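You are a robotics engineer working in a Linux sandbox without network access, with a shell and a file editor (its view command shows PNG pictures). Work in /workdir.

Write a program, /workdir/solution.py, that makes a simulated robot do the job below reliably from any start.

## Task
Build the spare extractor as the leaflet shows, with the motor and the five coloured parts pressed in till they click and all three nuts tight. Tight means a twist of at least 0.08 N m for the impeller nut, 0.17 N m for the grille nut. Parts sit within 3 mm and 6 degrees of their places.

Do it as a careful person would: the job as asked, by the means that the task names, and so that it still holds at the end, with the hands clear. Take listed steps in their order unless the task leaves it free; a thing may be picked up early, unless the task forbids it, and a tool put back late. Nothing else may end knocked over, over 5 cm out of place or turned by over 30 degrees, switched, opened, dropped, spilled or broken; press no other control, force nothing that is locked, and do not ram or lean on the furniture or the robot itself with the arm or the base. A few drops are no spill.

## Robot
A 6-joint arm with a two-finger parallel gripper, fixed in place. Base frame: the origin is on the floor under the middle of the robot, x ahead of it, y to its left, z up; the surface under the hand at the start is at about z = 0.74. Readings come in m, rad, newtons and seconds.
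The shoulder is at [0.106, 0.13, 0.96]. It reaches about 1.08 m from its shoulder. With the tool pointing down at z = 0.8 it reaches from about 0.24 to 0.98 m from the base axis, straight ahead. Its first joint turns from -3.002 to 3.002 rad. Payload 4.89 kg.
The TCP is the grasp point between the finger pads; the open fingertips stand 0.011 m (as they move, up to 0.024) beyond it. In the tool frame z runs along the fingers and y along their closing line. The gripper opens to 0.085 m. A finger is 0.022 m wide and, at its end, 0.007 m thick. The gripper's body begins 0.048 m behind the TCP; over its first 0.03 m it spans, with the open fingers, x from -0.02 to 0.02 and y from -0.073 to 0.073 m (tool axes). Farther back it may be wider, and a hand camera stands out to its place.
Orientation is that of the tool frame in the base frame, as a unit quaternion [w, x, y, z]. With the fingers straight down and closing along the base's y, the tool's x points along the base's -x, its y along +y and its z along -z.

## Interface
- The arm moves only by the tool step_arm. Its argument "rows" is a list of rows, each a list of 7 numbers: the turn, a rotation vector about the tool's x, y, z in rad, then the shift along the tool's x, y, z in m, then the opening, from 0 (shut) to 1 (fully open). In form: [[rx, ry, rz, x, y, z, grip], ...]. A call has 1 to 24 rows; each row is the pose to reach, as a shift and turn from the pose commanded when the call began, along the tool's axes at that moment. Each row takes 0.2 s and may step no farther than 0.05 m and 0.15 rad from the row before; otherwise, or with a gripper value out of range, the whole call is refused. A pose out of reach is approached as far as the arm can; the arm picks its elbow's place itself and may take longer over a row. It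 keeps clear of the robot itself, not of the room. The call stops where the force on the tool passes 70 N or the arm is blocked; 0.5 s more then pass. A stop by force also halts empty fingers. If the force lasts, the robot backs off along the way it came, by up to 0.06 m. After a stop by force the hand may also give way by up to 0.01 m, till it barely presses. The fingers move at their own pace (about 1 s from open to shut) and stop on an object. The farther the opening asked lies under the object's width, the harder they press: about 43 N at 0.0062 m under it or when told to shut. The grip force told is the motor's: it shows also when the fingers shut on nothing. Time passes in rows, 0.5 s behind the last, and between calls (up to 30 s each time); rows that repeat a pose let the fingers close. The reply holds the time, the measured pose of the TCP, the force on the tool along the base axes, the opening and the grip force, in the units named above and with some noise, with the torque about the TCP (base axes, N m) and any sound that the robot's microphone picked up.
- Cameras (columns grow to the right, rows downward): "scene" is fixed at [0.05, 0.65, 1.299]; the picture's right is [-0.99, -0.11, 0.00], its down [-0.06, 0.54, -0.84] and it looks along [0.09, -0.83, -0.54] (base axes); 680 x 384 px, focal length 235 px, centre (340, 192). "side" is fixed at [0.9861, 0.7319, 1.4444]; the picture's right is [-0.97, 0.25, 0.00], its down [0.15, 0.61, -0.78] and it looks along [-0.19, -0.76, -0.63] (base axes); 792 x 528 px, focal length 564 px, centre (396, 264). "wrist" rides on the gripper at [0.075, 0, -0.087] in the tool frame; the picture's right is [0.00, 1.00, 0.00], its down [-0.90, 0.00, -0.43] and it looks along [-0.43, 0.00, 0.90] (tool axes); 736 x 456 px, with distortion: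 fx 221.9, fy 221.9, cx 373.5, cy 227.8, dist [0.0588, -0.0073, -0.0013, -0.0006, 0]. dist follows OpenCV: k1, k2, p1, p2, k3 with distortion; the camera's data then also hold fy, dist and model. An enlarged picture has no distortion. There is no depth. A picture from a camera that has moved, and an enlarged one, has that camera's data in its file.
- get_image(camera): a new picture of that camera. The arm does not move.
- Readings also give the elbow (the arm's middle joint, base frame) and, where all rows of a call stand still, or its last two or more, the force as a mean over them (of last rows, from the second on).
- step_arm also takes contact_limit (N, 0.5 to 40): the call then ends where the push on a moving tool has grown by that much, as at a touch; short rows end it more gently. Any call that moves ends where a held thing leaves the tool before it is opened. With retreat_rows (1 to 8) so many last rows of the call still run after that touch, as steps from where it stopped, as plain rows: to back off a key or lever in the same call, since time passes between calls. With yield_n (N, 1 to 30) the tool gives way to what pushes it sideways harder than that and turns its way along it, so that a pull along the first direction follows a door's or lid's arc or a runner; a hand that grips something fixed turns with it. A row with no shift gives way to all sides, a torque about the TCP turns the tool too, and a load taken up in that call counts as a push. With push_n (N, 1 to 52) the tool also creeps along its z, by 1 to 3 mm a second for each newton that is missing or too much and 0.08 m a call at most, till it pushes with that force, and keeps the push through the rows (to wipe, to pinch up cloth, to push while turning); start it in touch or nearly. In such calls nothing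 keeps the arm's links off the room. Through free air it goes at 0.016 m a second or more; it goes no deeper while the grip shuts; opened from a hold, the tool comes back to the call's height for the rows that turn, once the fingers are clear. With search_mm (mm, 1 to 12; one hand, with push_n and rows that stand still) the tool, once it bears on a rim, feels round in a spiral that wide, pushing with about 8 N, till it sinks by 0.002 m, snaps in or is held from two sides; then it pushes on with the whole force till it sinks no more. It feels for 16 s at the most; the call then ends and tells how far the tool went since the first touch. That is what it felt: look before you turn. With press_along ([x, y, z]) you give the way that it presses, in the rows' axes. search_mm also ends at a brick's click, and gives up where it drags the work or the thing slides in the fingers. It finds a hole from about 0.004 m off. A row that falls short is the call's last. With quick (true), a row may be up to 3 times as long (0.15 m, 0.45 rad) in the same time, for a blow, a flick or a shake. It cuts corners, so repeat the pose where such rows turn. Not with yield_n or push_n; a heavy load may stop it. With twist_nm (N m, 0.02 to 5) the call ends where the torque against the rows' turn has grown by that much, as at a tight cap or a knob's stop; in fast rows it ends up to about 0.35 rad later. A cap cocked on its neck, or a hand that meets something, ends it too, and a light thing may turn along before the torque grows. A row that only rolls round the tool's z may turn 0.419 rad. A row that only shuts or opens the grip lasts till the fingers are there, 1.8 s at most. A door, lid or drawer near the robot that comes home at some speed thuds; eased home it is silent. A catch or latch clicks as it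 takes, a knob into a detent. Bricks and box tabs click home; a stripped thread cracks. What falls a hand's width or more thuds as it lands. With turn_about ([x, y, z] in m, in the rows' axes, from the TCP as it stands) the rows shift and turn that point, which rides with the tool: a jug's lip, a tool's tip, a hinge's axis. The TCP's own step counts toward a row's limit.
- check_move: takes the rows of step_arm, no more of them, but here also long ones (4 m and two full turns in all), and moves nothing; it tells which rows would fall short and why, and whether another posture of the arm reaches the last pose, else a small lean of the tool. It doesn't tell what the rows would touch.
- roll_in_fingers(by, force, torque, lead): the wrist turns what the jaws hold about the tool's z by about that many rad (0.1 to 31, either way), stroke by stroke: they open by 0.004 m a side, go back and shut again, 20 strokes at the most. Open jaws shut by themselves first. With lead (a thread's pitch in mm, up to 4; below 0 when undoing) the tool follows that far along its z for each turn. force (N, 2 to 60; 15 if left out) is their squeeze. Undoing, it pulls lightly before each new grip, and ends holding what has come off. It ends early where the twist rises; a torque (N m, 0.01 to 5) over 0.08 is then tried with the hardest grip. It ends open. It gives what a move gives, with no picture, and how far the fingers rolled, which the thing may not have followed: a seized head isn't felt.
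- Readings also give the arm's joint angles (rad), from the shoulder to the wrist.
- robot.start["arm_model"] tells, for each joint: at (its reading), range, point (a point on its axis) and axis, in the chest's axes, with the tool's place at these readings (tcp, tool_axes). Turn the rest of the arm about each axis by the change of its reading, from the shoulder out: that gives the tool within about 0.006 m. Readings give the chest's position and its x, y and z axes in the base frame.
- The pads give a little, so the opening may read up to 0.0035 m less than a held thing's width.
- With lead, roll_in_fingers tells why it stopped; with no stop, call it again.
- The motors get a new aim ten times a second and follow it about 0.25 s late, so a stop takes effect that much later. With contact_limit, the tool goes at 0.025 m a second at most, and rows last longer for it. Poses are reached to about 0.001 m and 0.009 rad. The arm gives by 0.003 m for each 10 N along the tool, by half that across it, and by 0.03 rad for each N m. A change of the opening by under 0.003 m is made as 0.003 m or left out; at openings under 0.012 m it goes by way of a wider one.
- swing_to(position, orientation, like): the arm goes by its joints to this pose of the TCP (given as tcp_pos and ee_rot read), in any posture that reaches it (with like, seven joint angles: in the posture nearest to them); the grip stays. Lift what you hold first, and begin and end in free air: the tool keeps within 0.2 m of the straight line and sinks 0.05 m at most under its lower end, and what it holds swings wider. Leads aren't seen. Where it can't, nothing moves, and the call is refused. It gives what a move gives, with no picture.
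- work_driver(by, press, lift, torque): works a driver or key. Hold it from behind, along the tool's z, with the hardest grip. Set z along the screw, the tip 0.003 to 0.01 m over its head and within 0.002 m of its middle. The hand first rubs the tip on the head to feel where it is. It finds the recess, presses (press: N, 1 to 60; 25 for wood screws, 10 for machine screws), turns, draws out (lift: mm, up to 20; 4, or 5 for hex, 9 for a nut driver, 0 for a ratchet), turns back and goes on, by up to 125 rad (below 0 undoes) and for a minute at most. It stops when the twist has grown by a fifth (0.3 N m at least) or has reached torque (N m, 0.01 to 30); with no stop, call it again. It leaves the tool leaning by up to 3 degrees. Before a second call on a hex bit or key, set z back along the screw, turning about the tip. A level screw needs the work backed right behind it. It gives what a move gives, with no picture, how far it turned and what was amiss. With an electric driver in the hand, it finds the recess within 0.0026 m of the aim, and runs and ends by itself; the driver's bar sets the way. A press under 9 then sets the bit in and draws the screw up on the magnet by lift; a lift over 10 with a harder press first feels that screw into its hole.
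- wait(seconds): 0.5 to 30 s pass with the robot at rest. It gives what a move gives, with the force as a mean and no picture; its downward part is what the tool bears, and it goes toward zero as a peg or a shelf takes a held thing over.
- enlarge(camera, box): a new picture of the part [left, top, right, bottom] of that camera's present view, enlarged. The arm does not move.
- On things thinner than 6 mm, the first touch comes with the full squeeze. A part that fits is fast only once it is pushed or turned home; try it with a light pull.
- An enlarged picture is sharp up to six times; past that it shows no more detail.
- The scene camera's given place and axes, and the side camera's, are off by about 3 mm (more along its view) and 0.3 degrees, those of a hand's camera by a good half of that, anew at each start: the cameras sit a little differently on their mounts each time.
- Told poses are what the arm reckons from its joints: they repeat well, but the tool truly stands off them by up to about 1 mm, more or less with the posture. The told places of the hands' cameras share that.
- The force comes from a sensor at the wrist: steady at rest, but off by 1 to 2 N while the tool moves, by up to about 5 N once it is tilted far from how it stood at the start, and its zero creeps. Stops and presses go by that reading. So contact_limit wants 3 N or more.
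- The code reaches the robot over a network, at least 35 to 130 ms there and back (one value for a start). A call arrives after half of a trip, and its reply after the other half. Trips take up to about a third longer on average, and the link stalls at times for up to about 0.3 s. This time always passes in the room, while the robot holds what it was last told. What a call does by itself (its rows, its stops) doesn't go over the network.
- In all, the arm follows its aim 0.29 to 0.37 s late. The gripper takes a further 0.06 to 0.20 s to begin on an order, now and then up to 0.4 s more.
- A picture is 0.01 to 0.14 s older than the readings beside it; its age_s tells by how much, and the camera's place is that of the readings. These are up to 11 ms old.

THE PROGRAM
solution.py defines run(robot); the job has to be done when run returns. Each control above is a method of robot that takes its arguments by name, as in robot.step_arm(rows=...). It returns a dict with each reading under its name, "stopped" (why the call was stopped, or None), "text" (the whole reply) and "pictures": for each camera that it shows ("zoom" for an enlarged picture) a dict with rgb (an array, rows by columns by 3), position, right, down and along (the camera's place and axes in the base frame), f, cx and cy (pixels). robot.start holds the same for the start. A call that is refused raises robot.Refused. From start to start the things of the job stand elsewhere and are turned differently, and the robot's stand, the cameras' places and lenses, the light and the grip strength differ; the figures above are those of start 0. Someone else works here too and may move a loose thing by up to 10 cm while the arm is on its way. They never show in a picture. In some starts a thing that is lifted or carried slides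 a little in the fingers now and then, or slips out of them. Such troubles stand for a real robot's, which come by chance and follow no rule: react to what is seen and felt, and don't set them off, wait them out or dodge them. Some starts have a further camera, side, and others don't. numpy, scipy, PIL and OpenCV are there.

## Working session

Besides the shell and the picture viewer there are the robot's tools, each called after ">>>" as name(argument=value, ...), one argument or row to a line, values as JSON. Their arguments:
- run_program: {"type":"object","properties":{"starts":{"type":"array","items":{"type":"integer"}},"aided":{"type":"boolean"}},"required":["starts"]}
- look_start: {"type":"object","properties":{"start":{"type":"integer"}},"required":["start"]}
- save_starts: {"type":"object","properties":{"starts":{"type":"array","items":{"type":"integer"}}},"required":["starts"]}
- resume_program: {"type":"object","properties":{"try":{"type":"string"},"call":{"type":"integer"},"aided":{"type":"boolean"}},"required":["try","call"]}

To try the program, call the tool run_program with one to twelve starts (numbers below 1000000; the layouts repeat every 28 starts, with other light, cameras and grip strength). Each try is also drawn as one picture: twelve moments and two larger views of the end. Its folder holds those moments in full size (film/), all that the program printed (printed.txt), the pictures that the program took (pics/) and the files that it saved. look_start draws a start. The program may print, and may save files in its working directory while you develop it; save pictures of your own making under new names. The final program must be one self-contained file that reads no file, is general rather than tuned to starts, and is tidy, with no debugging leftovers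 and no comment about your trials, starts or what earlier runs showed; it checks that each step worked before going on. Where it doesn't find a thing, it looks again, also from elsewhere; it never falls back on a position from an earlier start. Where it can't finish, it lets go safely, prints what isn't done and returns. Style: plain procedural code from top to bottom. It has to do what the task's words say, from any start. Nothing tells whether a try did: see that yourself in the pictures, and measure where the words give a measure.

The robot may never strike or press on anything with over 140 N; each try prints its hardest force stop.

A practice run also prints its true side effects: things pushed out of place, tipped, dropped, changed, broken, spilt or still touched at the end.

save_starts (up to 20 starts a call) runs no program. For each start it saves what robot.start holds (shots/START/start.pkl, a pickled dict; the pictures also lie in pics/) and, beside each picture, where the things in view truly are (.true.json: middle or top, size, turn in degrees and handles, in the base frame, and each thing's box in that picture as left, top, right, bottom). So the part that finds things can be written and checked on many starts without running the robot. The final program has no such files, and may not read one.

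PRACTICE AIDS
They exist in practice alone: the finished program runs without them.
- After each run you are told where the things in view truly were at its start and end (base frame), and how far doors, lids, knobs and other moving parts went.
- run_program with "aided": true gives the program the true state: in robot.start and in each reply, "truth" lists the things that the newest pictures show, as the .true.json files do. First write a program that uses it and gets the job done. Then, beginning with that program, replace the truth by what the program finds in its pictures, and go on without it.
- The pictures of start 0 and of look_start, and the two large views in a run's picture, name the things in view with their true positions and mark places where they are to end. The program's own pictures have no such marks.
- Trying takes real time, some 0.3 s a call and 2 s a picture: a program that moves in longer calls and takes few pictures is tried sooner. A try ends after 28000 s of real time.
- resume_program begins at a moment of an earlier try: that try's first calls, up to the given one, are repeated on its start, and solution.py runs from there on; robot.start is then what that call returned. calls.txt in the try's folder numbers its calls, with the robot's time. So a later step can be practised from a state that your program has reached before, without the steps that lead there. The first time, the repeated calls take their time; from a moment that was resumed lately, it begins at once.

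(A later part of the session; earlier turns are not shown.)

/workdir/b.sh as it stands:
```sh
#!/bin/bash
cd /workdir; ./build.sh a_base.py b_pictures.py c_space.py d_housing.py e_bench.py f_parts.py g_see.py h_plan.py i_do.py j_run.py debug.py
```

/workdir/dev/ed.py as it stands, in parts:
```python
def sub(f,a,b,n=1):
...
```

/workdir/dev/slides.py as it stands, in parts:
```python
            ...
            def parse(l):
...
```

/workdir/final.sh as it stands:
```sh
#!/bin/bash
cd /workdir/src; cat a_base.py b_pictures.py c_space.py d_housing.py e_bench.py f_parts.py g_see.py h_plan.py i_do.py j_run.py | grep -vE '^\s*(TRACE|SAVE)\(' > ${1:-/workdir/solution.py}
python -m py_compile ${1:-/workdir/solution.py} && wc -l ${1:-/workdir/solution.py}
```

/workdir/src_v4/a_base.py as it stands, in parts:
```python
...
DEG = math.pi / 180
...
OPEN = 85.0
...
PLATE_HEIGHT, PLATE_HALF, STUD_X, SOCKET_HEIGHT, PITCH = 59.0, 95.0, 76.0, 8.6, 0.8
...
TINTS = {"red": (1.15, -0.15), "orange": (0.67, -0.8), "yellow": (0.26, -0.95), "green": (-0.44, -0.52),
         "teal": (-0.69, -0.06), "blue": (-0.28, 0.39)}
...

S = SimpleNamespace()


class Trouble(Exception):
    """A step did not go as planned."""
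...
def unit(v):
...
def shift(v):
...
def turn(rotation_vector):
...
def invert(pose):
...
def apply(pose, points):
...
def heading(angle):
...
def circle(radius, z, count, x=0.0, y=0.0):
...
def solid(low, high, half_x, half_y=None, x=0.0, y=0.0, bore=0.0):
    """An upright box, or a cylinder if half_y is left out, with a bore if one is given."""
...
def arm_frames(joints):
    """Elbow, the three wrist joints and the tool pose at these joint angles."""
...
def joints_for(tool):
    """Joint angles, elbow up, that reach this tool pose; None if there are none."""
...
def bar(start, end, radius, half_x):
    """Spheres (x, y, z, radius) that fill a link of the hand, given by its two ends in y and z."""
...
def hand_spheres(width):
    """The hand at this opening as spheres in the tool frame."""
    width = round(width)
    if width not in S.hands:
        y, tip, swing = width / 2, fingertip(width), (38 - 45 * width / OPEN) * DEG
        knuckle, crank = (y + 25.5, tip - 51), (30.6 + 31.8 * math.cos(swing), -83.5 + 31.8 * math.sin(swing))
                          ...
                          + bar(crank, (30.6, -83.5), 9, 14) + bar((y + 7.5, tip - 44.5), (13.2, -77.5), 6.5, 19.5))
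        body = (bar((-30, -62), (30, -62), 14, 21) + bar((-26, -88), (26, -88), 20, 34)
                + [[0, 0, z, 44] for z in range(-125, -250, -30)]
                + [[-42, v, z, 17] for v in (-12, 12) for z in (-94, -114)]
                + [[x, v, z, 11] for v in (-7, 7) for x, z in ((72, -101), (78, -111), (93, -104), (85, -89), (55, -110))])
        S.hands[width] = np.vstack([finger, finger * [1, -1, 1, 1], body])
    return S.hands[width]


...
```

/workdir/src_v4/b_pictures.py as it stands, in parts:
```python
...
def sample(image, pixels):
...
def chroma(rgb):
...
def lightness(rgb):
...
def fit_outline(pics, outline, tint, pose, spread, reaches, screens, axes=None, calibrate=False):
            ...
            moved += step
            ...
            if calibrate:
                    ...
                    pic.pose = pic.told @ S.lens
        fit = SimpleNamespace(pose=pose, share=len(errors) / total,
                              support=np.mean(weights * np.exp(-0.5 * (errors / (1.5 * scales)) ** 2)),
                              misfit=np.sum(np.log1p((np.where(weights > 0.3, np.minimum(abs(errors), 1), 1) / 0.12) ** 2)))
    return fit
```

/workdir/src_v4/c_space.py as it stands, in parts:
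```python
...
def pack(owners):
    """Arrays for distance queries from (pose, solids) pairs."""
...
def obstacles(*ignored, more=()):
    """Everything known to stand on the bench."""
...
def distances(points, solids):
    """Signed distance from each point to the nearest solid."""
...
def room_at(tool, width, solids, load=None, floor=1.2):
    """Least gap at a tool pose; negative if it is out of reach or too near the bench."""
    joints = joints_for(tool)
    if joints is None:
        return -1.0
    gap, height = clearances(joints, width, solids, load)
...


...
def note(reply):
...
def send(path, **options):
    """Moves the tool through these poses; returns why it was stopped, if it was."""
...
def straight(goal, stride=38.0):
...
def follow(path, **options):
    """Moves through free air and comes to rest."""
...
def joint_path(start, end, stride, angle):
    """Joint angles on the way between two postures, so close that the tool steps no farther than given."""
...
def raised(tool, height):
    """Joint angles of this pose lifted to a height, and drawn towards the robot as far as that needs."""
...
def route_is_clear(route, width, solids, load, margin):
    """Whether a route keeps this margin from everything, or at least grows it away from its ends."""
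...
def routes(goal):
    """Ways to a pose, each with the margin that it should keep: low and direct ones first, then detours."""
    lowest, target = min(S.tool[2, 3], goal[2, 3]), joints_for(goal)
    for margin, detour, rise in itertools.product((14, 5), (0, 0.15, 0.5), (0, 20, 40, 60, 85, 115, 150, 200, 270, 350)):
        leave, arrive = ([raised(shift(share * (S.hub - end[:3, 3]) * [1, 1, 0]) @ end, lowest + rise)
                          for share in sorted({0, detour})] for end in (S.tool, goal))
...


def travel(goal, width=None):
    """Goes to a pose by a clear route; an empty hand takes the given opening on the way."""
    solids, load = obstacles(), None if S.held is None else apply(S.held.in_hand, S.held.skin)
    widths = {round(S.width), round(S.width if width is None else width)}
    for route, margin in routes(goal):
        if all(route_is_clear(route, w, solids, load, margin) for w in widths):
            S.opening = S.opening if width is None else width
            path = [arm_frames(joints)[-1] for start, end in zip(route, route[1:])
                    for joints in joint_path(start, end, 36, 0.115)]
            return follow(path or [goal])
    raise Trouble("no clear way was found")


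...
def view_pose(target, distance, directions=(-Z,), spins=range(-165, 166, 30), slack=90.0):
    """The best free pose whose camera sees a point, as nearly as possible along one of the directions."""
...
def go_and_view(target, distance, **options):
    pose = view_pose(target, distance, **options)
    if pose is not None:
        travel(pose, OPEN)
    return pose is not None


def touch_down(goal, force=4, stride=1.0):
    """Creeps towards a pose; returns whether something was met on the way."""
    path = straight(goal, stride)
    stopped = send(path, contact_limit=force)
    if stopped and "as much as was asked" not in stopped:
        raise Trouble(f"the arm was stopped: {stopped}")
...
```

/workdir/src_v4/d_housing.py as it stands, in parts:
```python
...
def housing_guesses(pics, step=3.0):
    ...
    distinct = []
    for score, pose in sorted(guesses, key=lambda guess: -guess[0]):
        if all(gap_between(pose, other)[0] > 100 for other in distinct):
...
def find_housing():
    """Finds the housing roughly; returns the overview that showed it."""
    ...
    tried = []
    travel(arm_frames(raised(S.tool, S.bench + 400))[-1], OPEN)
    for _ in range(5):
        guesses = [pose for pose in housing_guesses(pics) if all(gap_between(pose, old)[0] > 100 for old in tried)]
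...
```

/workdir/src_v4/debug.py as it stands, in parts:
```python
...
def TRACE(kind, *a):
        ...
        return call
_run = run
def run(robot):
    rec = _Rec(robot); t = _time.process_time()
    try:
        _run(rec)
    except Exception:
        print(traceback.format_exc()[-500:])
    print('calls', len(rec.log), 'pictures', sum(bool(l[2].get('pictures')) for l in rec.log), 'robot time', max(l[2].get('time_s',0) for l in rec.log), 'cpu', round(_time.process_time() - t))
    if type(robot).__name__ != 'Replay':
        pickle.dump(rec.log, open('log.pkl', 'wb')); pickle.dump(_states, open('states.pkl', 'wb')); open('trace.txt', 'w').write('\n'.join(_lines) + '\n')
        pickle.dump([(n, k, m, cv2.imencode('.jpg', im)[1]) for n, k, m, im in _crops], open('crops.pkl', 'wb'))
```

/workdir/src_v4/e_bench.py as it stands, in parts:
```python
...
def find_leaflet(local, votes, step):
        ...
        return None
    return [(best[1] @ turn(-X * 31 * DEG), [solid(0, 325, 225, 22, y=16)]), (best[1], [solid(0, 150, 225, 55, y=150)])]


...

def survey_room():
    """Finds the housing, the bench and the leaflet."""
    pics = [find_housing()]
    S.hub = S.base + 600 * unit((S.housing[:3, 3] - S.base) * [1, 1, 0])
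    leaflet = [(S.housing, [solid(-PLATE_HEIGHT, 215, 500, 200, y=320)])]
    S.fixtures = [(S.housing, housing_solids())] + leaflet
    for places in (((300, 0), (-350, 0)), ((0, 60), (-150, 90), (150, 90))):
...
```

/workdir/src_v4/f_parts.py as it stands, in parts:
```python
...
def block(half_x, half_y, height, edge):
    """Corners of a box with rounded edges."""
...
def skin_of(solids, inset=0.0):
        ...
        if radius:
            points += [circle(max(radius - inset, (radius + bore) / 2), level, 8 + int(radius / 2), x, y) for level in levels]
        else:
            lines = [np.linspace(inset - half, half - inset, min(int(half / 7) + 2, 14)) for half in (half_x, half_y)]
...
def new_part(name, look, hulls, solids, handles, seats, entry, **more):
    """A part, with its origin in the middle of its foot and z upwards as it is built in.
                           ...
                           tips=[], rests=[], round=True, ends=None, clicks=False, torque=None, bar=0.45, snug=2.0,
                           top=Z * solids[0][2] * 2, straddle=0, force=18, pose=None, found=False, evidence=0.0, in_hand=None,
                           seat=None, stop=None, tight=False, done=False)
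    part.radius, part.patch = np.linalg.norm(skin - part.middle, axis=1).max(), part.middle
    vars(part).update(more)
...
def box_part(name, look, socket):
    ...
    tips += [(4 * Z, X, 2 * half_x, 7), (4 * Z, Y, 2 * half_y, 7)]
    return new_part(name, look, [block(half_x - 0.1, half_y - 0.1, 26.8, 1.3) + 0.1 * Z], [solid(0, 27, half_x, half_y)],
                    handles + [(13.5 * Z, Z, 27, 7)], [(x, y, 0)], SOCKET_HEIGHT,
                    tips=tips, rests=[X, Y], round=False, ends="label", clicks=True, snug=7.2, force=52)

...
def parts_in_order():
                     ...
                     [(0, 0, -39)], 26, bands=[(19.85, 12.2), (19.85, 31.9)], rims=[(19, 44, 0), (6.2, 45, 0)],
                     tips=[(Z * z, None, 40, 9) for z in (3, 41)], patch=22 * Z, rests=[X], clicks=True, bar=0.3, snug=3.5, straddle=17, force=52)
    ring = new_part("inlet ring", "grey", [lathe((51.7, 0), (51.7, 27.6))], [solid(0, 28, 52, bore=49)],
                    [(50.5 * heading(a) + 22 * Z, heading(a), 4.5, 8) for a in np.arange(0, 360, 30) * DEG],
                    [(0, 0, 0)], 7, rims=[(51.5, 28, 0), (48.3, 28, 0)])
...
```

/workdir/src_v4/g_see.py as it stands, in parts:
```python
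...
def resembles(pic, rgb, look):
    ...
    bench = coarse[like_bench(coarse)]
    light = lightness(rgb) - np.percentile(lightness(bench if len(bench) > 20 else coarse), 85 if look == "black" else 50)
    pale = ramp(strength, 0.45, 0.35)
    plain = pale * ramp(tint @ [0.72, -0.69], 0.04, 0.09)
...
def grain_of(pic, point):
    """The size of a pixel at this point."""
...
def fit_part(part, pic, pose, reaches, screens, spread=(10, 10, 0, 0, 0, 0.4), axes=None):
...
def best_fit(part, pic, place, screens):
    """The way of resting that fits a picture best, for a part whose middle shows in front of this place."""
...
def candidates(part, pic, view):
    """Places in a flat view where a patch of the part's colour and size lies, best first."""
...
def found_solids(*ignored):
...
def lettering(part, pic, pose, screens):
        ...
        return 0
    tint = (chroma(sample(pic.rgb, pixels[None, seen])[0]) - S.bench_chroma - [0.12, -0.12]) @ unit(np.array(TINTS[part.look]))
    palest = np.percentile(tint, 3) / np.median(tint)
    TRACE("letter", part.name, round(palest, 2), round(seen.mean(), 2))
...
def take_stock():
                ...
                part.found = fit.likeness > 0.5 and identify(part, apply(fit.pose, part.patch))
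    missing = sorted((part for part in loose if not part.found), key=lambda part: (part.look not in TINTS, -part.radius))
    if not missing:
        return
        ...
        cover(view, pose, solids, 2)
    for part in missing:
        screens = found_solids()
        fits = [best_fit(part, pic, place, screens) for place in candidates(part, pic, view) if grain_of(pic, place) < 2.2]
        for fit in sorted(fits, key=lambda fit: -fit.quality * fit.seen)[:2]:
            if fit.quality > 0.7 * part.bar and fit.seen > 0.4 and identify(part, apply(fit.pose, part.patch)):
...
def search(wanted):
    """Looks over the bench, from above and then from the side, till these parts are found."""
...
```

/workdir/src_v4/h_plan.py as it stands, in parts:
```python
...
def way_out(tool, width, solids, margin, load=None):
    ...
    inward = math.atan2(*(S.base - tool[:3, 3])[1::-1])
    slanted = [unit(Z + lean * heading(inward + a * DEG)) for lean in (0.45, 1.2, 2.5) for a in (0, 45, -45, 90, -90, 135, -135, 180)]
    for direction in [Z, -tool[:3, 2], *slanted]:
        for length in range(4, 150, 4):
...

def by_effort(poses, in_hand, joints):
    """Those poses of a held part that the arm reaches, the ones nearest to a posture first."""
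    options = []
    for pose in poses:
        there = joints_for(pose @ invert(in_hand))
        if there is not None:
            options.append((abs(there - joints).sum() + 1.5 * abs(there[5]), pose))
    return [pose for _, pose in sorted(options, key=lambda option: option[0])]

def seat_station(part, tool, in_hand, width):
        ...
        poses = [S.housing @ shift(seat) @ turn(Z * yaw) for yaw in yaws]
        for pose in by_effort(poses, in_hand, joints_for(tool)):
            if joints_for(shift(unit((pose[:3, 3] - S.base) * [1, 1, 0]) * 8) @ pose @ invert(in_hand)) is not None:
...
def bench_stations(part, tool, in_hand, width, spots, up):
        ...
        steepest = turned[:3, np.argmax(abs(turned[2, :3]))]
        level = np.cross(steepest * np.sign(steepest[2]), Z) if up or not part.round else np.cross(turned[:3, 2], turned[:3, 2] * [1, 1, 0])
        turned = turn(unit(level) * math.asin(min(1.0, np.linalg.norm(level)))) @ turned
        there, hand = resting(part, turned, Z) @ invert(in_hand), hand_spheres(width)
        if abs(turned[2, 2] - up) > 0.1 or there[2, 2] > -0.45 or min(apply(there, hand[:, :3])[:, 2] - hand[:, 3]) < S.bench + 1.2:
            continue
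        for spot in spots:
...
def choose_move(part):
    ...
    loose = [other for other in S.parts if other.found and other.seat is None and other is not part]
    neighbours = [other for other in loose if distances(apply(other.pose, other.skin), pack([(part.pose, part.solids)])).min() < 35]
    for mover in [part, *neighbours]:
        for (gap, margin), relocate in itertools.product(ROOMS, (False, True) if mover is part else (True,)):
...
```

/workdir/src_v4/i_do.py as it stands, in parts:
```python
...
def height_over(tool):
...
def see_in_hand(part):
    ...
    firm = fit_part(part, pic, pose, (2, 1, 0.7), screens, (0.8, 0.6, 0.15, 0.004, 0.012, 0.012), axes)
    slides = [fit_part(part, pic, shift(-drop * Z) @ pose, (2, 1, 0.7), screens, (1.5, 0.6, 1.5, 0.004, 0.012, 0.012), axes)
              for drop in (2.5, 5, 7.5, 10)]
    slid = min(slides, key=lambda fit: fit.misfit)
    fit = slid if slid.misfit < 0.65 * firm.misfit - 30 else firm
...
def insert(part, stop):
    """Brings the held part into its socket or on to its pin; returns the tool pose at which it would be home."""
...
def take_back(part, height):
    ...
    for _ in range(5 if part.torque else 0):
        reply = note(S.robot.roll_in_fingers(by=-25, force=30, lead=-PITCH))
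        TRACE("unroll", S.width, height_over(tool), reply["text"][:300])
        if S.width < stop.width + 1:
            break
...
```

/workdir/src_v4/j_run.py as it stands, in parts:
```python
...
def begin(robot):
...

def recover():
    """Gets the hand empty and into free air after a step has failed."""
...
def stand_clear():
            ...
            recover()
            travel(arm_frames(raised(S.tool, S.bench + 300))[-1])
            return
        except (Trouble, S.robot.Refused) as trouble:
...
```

```bash
cd /workdir; python - <<'E'
import sys; sys.path.insert(0,'dev')
from ed import sub
sub('a_base.py','''        body = (bar((-30, -62), (30, -62), 14, 21) + bar((-26, -88), (26, -88), 20, 34)
                + [[0, 0, z, 44] for z in range(-125, -250, -30)]
                + [[-42, v, z, 17] for v in (-12, 12) for z in (-94, -114)]
                + [[x, v, z, 11] for v in (-7, 7) for x, z in ((72, -101), (78, -111), (93, -104), (85, -89), (55, -110))])
        S.hands[width] = np.vstack([finger, finger * [1, -1, 1, 1], body])
''','''        body = (bar((-30, -62), (30, -62), 14, 21) + bar((-26, -88), (26, -88), 20, 34)
                + [[0, 0, z, 44] for z in range(-125, -250, -30)]
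                + [[-42, v, z, 17] for v in (-12, 12) for z in (-94, -114)])
        camera = [[x, v, z, 11] for v in (-7, 7) for x, z in ((72, -101), (78, -111), (93, -104), (85, -89), (55, -110))]
        S.hands[width] = np.vstack([finger, finger * [1, -1, 1, 1], body, camera])
''')
sub('a_base.py','''        camera = [[x, v, z, 11] for v in (-7, 7) for x, z in ((72, -101), (78, -111), (93, -104), (85, -89), (55, -110))]
''','''        camera = [[x, v, z, 11] for v in (-7, 7)
                  for x, z in ((72, -101), (78, -111), (93, -104), (85, -89), (55, -110))]
''')
sub('a_base.py','''S = SimpleNamespace()
''','''# What is known of the robot, the room and the parts; begin() sets it up.
S = SimpleNamespace()
''')
sub('b_pictures.py','''        fit = SimpleNamespace(pose=pose, share=len(errors) / total,
                              support=np.mean(weights * np.exp(-0.5 * (errors / (1.5 * scales)) ** 2)),
                              misfit=np.sum(np.log1p((np.where(weights > 0.3, np.minimum(abs(errors), 1), 1) / 0.12) ** 2)))
''','''        misses = np.where(weights > 0.3, np.minimum(abs(errors), 1), 1)
        fit = SimpleNamespace(pose=pose, share=len(errors) / total, misfit=np.sum(np.log1p((misses / 0.12) ** 2)),
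                              support=np.mean(weights * np.exp(-0.5 * (errors / (1.5 * scales)) ** 2)))
''')
sub('c_space.py','''    for margin, detour, rise in itertools.product((14, 5), (0, 0.15, 0.5), (0, 20, 40, 60, 85, 115, 150, 200, 270, 350)):
''','''    rises = (0, 20, 40, 60, 85, 115, 150, 200, 270, 350)
    for margin, detour, rise in itertools.product((14, 5), (0, 0.15, 0.5), rises):
''')
sub('c_space.py','''def travel(goal, width=None):
    """Goes to a pose by a clear route; an empty hand takes the given opening on the way."""
    solids, load = obstacles(), None if S.held is None else apply(S.held.in_hand, S.held.skin)
    widths = {round(S.width), round(S.width if width is None else width)}
    for route, margin in routes(goal):
        if all(route_is_clear(route, w, solids, load, margin) for w in widths):
            S.opening = S.opening if width is None else width
            path = [arm_frames(joints)[-1] for start, end in zip(route, route[1:])
                    for joints in joint_path(start, end, 36, 0.115)]
            return follow(path or [goal])
    raise Trouble("no clear way was found")
''','''def try_travel(goal, width=None):
    """Goes to a pose if there is a clear route; an empty hand takes the given opening on the way."""
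    solids, load = obstacles(), None if S.held is None else apply(S.held.in_hand, S.held.skin)
    widths = {round(S.width), round(S.width if width is None else width)}
    for route, margin in routes(goal):
        if all(route_is_clear(route, w, solids, load, margin) for w in widths):
            S.opening = S.opening if width is None else width
            path = [arm_frames(joints)[-1] for start, end in zip(route, route[1:])
                    for joints in joint_path(start, end, 36, 0.115)]
            follow(path or [goal])
            return True
    return False


def travel(goal, width=None):
    if not try_travel(goal, width):
        raise Trouble("no clear way was found")


def rise_over_bench(height, width=None):
    joints = raised(S.tool, S.bench + height)
    if joints is None:
        raise Trouble("the hand could not be raised")
    travel(arm_frames(joints)[-1], width)
''')
sub('c_space.py','''    pose = view_pose(target, distance, **options)
    if pose is not None:
        travel(pose, OPEN)
    return pose is not None
''','''    pose = view_pose(target, distance, **options)
    return pose is not None and try_travel(pose, OPEN)
''')
sub('c_space.py','''    path = straight(goal, stride)
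    stopped = send(path, contact_limit=force)
''','''    stopped = send(straight(goal, stride), contact_limit=force)
''')
sub('d_housing.py','''    travel(arm_frames(raised(S.tool, S.bench + 400))[-1], OPEN)
''','''    rise_over_bench(400, OPEN)
''')
sub('e_bench.py','''    pics = [find_housing()]
''','''    S.lens = np.eye(4)
    pics = [find_housing()]
''')
sub('e_bench.py','''    return [(best[1] @ turn(-X * 31 * DEG), [solid(0, 325, 225, 22, y=16)]), (best[1], [solid(0, 150, 225, 55, y=150)])]
''','''    edge = best[1]
    return [(edge @ turn(-X * 31 * DEG), [solid(0, 325, 225, 22, y=16)]), (edge, [solid(0, 150, 225, 55, y=150)])]
''')
sub('f_parts.py','''            points += [circle(max(radius - inset, (radius + bore) / 2), level, 8 + int(radius / 2), x, y) for level in levels]
''','''            inner = max(radius - inset, (radius + bore) / 2)
            points += [circle(inner, level, 8 + int(radius / 2), x, y) for level in levels]
''')
sub('f_parts.py','''                           top=Z * solids[0][2] * 2, straddle=0, force=18, pose=None, found=False, evidence=0.0, in_hand=None,
                           seat=None, stop=None, tight=False, done=False)
''','''                           top=Z * solids[0][2] * 2, straddle=0, force=18, pose=None, found=False, evidence=0.0,
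                           in_hand=None, seat=None, stop=None, tight=False, done=False)
''')
sub('f_parts.py','''    return new_part(name, look, [block(half_x - 0.1, half_y - 0.1, 26.8, 1.3) + 0.1 * Z], [solid(0, 27, half_x, half_y)],
                    handles + [(13.5 * Z, Z, 27, 7)], [(x, y, 0)], SOCKET_HEIGHT,
''','''    return new_part(name, look, [block(half_x - 0.1, half_y - 0.1, 26.8, 1.3) + 0.1 * Z],
                    [solid(0, 27, half_x, half_y)], handles + [(13.5 * Z, Z, 27, 7)], [(x, y, 0)], SOCKET_HEIGHT,
''')
sub('f_parts.py','''patch=22 * Z, rests=[X], clicks=True, bar=0.3, snug=3.5, straddle=17, force=52)
''','''patch=22 * Z, rests=[X],
                     clicks=True, bar=0.3, snug=3.5, straddle=17, force=52)
''')
sub('g_see.py','''    light = lightness(rgb) - np.percentile(lightness(bench if len(bench) > 20 else coarse), 85 if look == "black" else 50)
''','''    usual = np.percentile(lightness(bench if len(bench) > 20 else coarse), 85 if look == "black" else 50)
    light = lightness(rgb) - usual
''')
sub('g_see.py','''    tint = (chroma(sample(pic.rgb, pixels[None, seen])[0]) - S.bench_chroma - [0.12, -0.12]) @ unit(np.array(TINTS[part.look]))
''','''    white = S.bench_chroma + [0.12, -0.12]
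    tint = (chroma(sample(pic.rgb, pixels[None, seen])[0]) - white) @ unit(np.array(TINTS[part.look]))
''')
sub('g_see.py','''    missing = sorted((part for part in loose if not part.found), key=lambda part: (part.look not in TINTS, -part.radius))
''','''    missing = [part for part in loose if not part.found]
''')
sub('g_see.py','''    for part in missing:
        screens = found_solids()
        fits = [best_fit(part, pic, place, screens) for place in candidates(part, pic, view) if grain_of(pic, place) < 2.2]
''','''    for part in sorted(missing, key=lambda part: (part.look not in TINTS, -part.radius)):
        places = [place for place in candidates(part, pic, view) if grain_of(pic, place) < 2.2]
        fits = [best_fit(part, pic, place, found_solids()) for place in places]
''')
sub('h_plan.py','''            joints = joints_for(tool)
            if joints is not None and joints_for(shift(25 * Z + 15 * unit((S.base - tip) * [1, 1, 0])) @ tool) is not None:
''','''            joints, lift = joints_for(tool), 25 * Z + 15 * unit((S.base - tip) * [1, 1, 0])
            if joints is not None and joints_for(shift(lift) @ tool) is not None:
''')
sub('h_plan.py','''    slanted = [unit(Z + lean * heading(inward + a * DEG)) for lean in (0.45, 1.2, 2.5) for a in (0, 45, -45, 90, -90, 135, -135, 180)]
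''','''    slanted = [unit(Z + lean * heading(inward + angle * DEG))
               for lean in (0.45, 1.2, 2.5) for angle in (0, 45, -45, 90, -90, 135, -135, 180)]
''')
sub('h_plan.py','''        level = np.cross(steepest * np.sign(steepest[2]), Z) if up or not part.round else np.cross(turned[:3, 2], turned[:3, 2] * [1, 1, 0])
''','''        if up or not part.round:
            level = np.cross(steepest * np.sign(steepest[2]), Z)
        else:
            level = np.cross(turned[:3, 2], turned[:3, 2] * [1, 1, 0])
''')
sub('h_plan.py','''        if abs(turned[2, 2] - up) > 0.1 or there[2, 2] > -0.45 or min(apply(there, hand[:, :3])[:, 2] - hand[:, 3]) < S.bench + 1.2:
''','''        lowest = min(apply(there, hand[:, :3])[:, 2] - hand[:, 3])
        if abs(turned[2, 2] - up) > 0.1 or there[2, 2] > -0.45 or lowest < S.bench + 1.2:
''')
sub('h_plan.py','''    neighbours = [other for other in loose if distances(apply(other.pose, other.skin), pack([(part.pose, part.solids)])).min() < 35]
''','''    body = pack([(part.pose, part.solids)])
    neighbours = [other for other in loose if distances(apply(other.pose, other.skin), body).min() < 35]
''')
sub('h_plan.py','''def by_effort(poses, in_hand, joints):
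    """Those poses of a held part that the arm reaches, the ones nearest to a posture first."""
    options = []
    for pose in poses:
        there = joints_for(pose @ invert(in_hand))
        if there is not None:
            options.append((abs(there - joints).sum() + 1.5 * abs(there[5]), pose))
''','''def by_effort(poses, in_hand, tool):
    """Those poses of a held part that the arm reaches, the ones that take least turning from a tool pose first."""
    options, joints = [], joints_for(tool)
    for pose in poses:
        there = joints_for(pose @ invert(in_hand))
        if there is not None:
            turning = abs(there - (S.joints if joints is None else joints)).sum()
            options.append((turning + 1.5 * abs(there[5]), pose))
''')
sub('h_plan.py','by_effort(poses, in_hand, joints_for(tool))','by_effort(poses, in_hand, tool)',0)
sub('i_do.py','''    slides = [fit_part(part, pic, shift(-drop * Z) @ pose, (2, 1, 0.7), screens, (1.5, 0.6, 1.5, 0.004, 0.012, 0.012), axes)
              for drop in (2.5, 5, 7.5, 10)]
''','''    slides = [fit_part(part, pic, lowered, (2, 1, 0.7), screens, (1.5, 0.6, 1.5, 0.004, 0.012, 0.012), axes)
              for lowered in (shift(-drop * Z) @ pose for drop in (2.5, 5, 7.5, 10))]
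''')
sub('i_do.py','''        reply = note(S.robot.roll_in_fingers(by=-25, force=30, lead=-PITCH))
        TRACE("unroll", S.width, height_over(tool), reply["text"][:300])
''','''        note(S.robot.roll_in_fingers(by=-25, force=30, lead=-PITCH))
        TRACE("unroll", S.width, height_over(tool))
''')
sub('j_run.py','''            travel(arm_frames(raised(S.tool, S.bench + 300))[-1])
''','''            rise_over_bench(300)
''')
sub('j_run.py','''def recover():''','''def look_round():
    """Finds the housing, the room about it and the parts."""
    for _ in range(3):
        try:
            survey_room()
            search(S.parts)
            return
        except (Trouble, S.robot.Refused) as trouble:
            print(trouble)
    raise Trouble("the bench could not be surveyed")


def recover():''')
sub('j_run.py','''        survey_room()
        search(S.parts)
        for part in S.parts:
            install(part)
    except (Trouble, robot.Refused) as trouble:
''','''        look_round()
        for part in S.parts:
            install(part)
    except Exception as trouble:
''')
sub('debug.py','''_run = run
''','''_run = run
_install, _look = install, look_round
def _loud(f):
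    def g(*a):
        try: return f(*a)
        except Exception as e:
            if not isinstance(e, Trouble): print(traceback.format_exc()[-700:])
            raise
    return g
install, look_round = _loud(install), _loud(look_round)
''')
E
./final.sh /tmp/final.py; awk 'length>120{print FILENAME":"FNR": "length}' /tmp/final.py; ./b.sh; python dev/plan_all.py 1
python - <<'E'
import ast,collections
src=open('/tmp/final.py').read(); t=ast.parse(src)
names=collections.Counter(n.id for n in ast.walk(t) if isinstance(n,ast.Name) and isinstance(n.ctx,ast.Load))
for n in t.body:
    if isinstance(n,ast.FunctionDef):
        if not names[n.name]: print('unused fn',n.name)
        st={x.id for x in ast.walk(n) if isinstance(x,ast.Name) and isinstance(x.ctx,ast.Store)}|{a.arg for a in n.args.args}
        ld={x.id for x in ast.walk(n) if isinstance(x,ast.Name) and isinstance(x.ctx,ast.Load)}
        if st-ld-{'_'}: print(n.name,st-ld-{'_'})
    if isinstance(n,ast.Assign):
        for x in ast.walk(n):
            if isinstance(x,ast.Name) and isinstance(x.ctx,ast.Store) and not names[x.id]: print('unused',x.id)
E
```

```text
1862 /tmp/final.py
1947 /workdir/solution.py
28 []
029_start63 7 0 00 000 00 00 00 D000 0 0 0 0 0 0 5
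037_start92 8 0 00 000 00 100 000 00 0  0 0 0 0 2
029_start65 9 0 000 00 00 00 000 100 0 0 0 00 00 0 2
029_start69 13 0 000 00 000 00 100 000 0 0 0 0 0 0 2
029_start71 15 0 00 000 000 00 100 00 0 0 0 0 0 0 2
032_start76 20 0 00 00 000 000 000 00 0 0 0 0 0 10 3
037_start106 22 0 000 300 00 000 000 00  0 0 0 0 0 4
037_start108 24 0 000 000 200 000 00 00 0 0 0 0 0 0 2
housing_guesses {'score'}
unused fn run
```

```bash
cd /workdir; sed -i 's/    for score, pose in sorted(guesses/    for _, pose in sorted(guesses/' src/d_housing.py; ./b.sh
```

```text
1947 /workdir/solution.py
```

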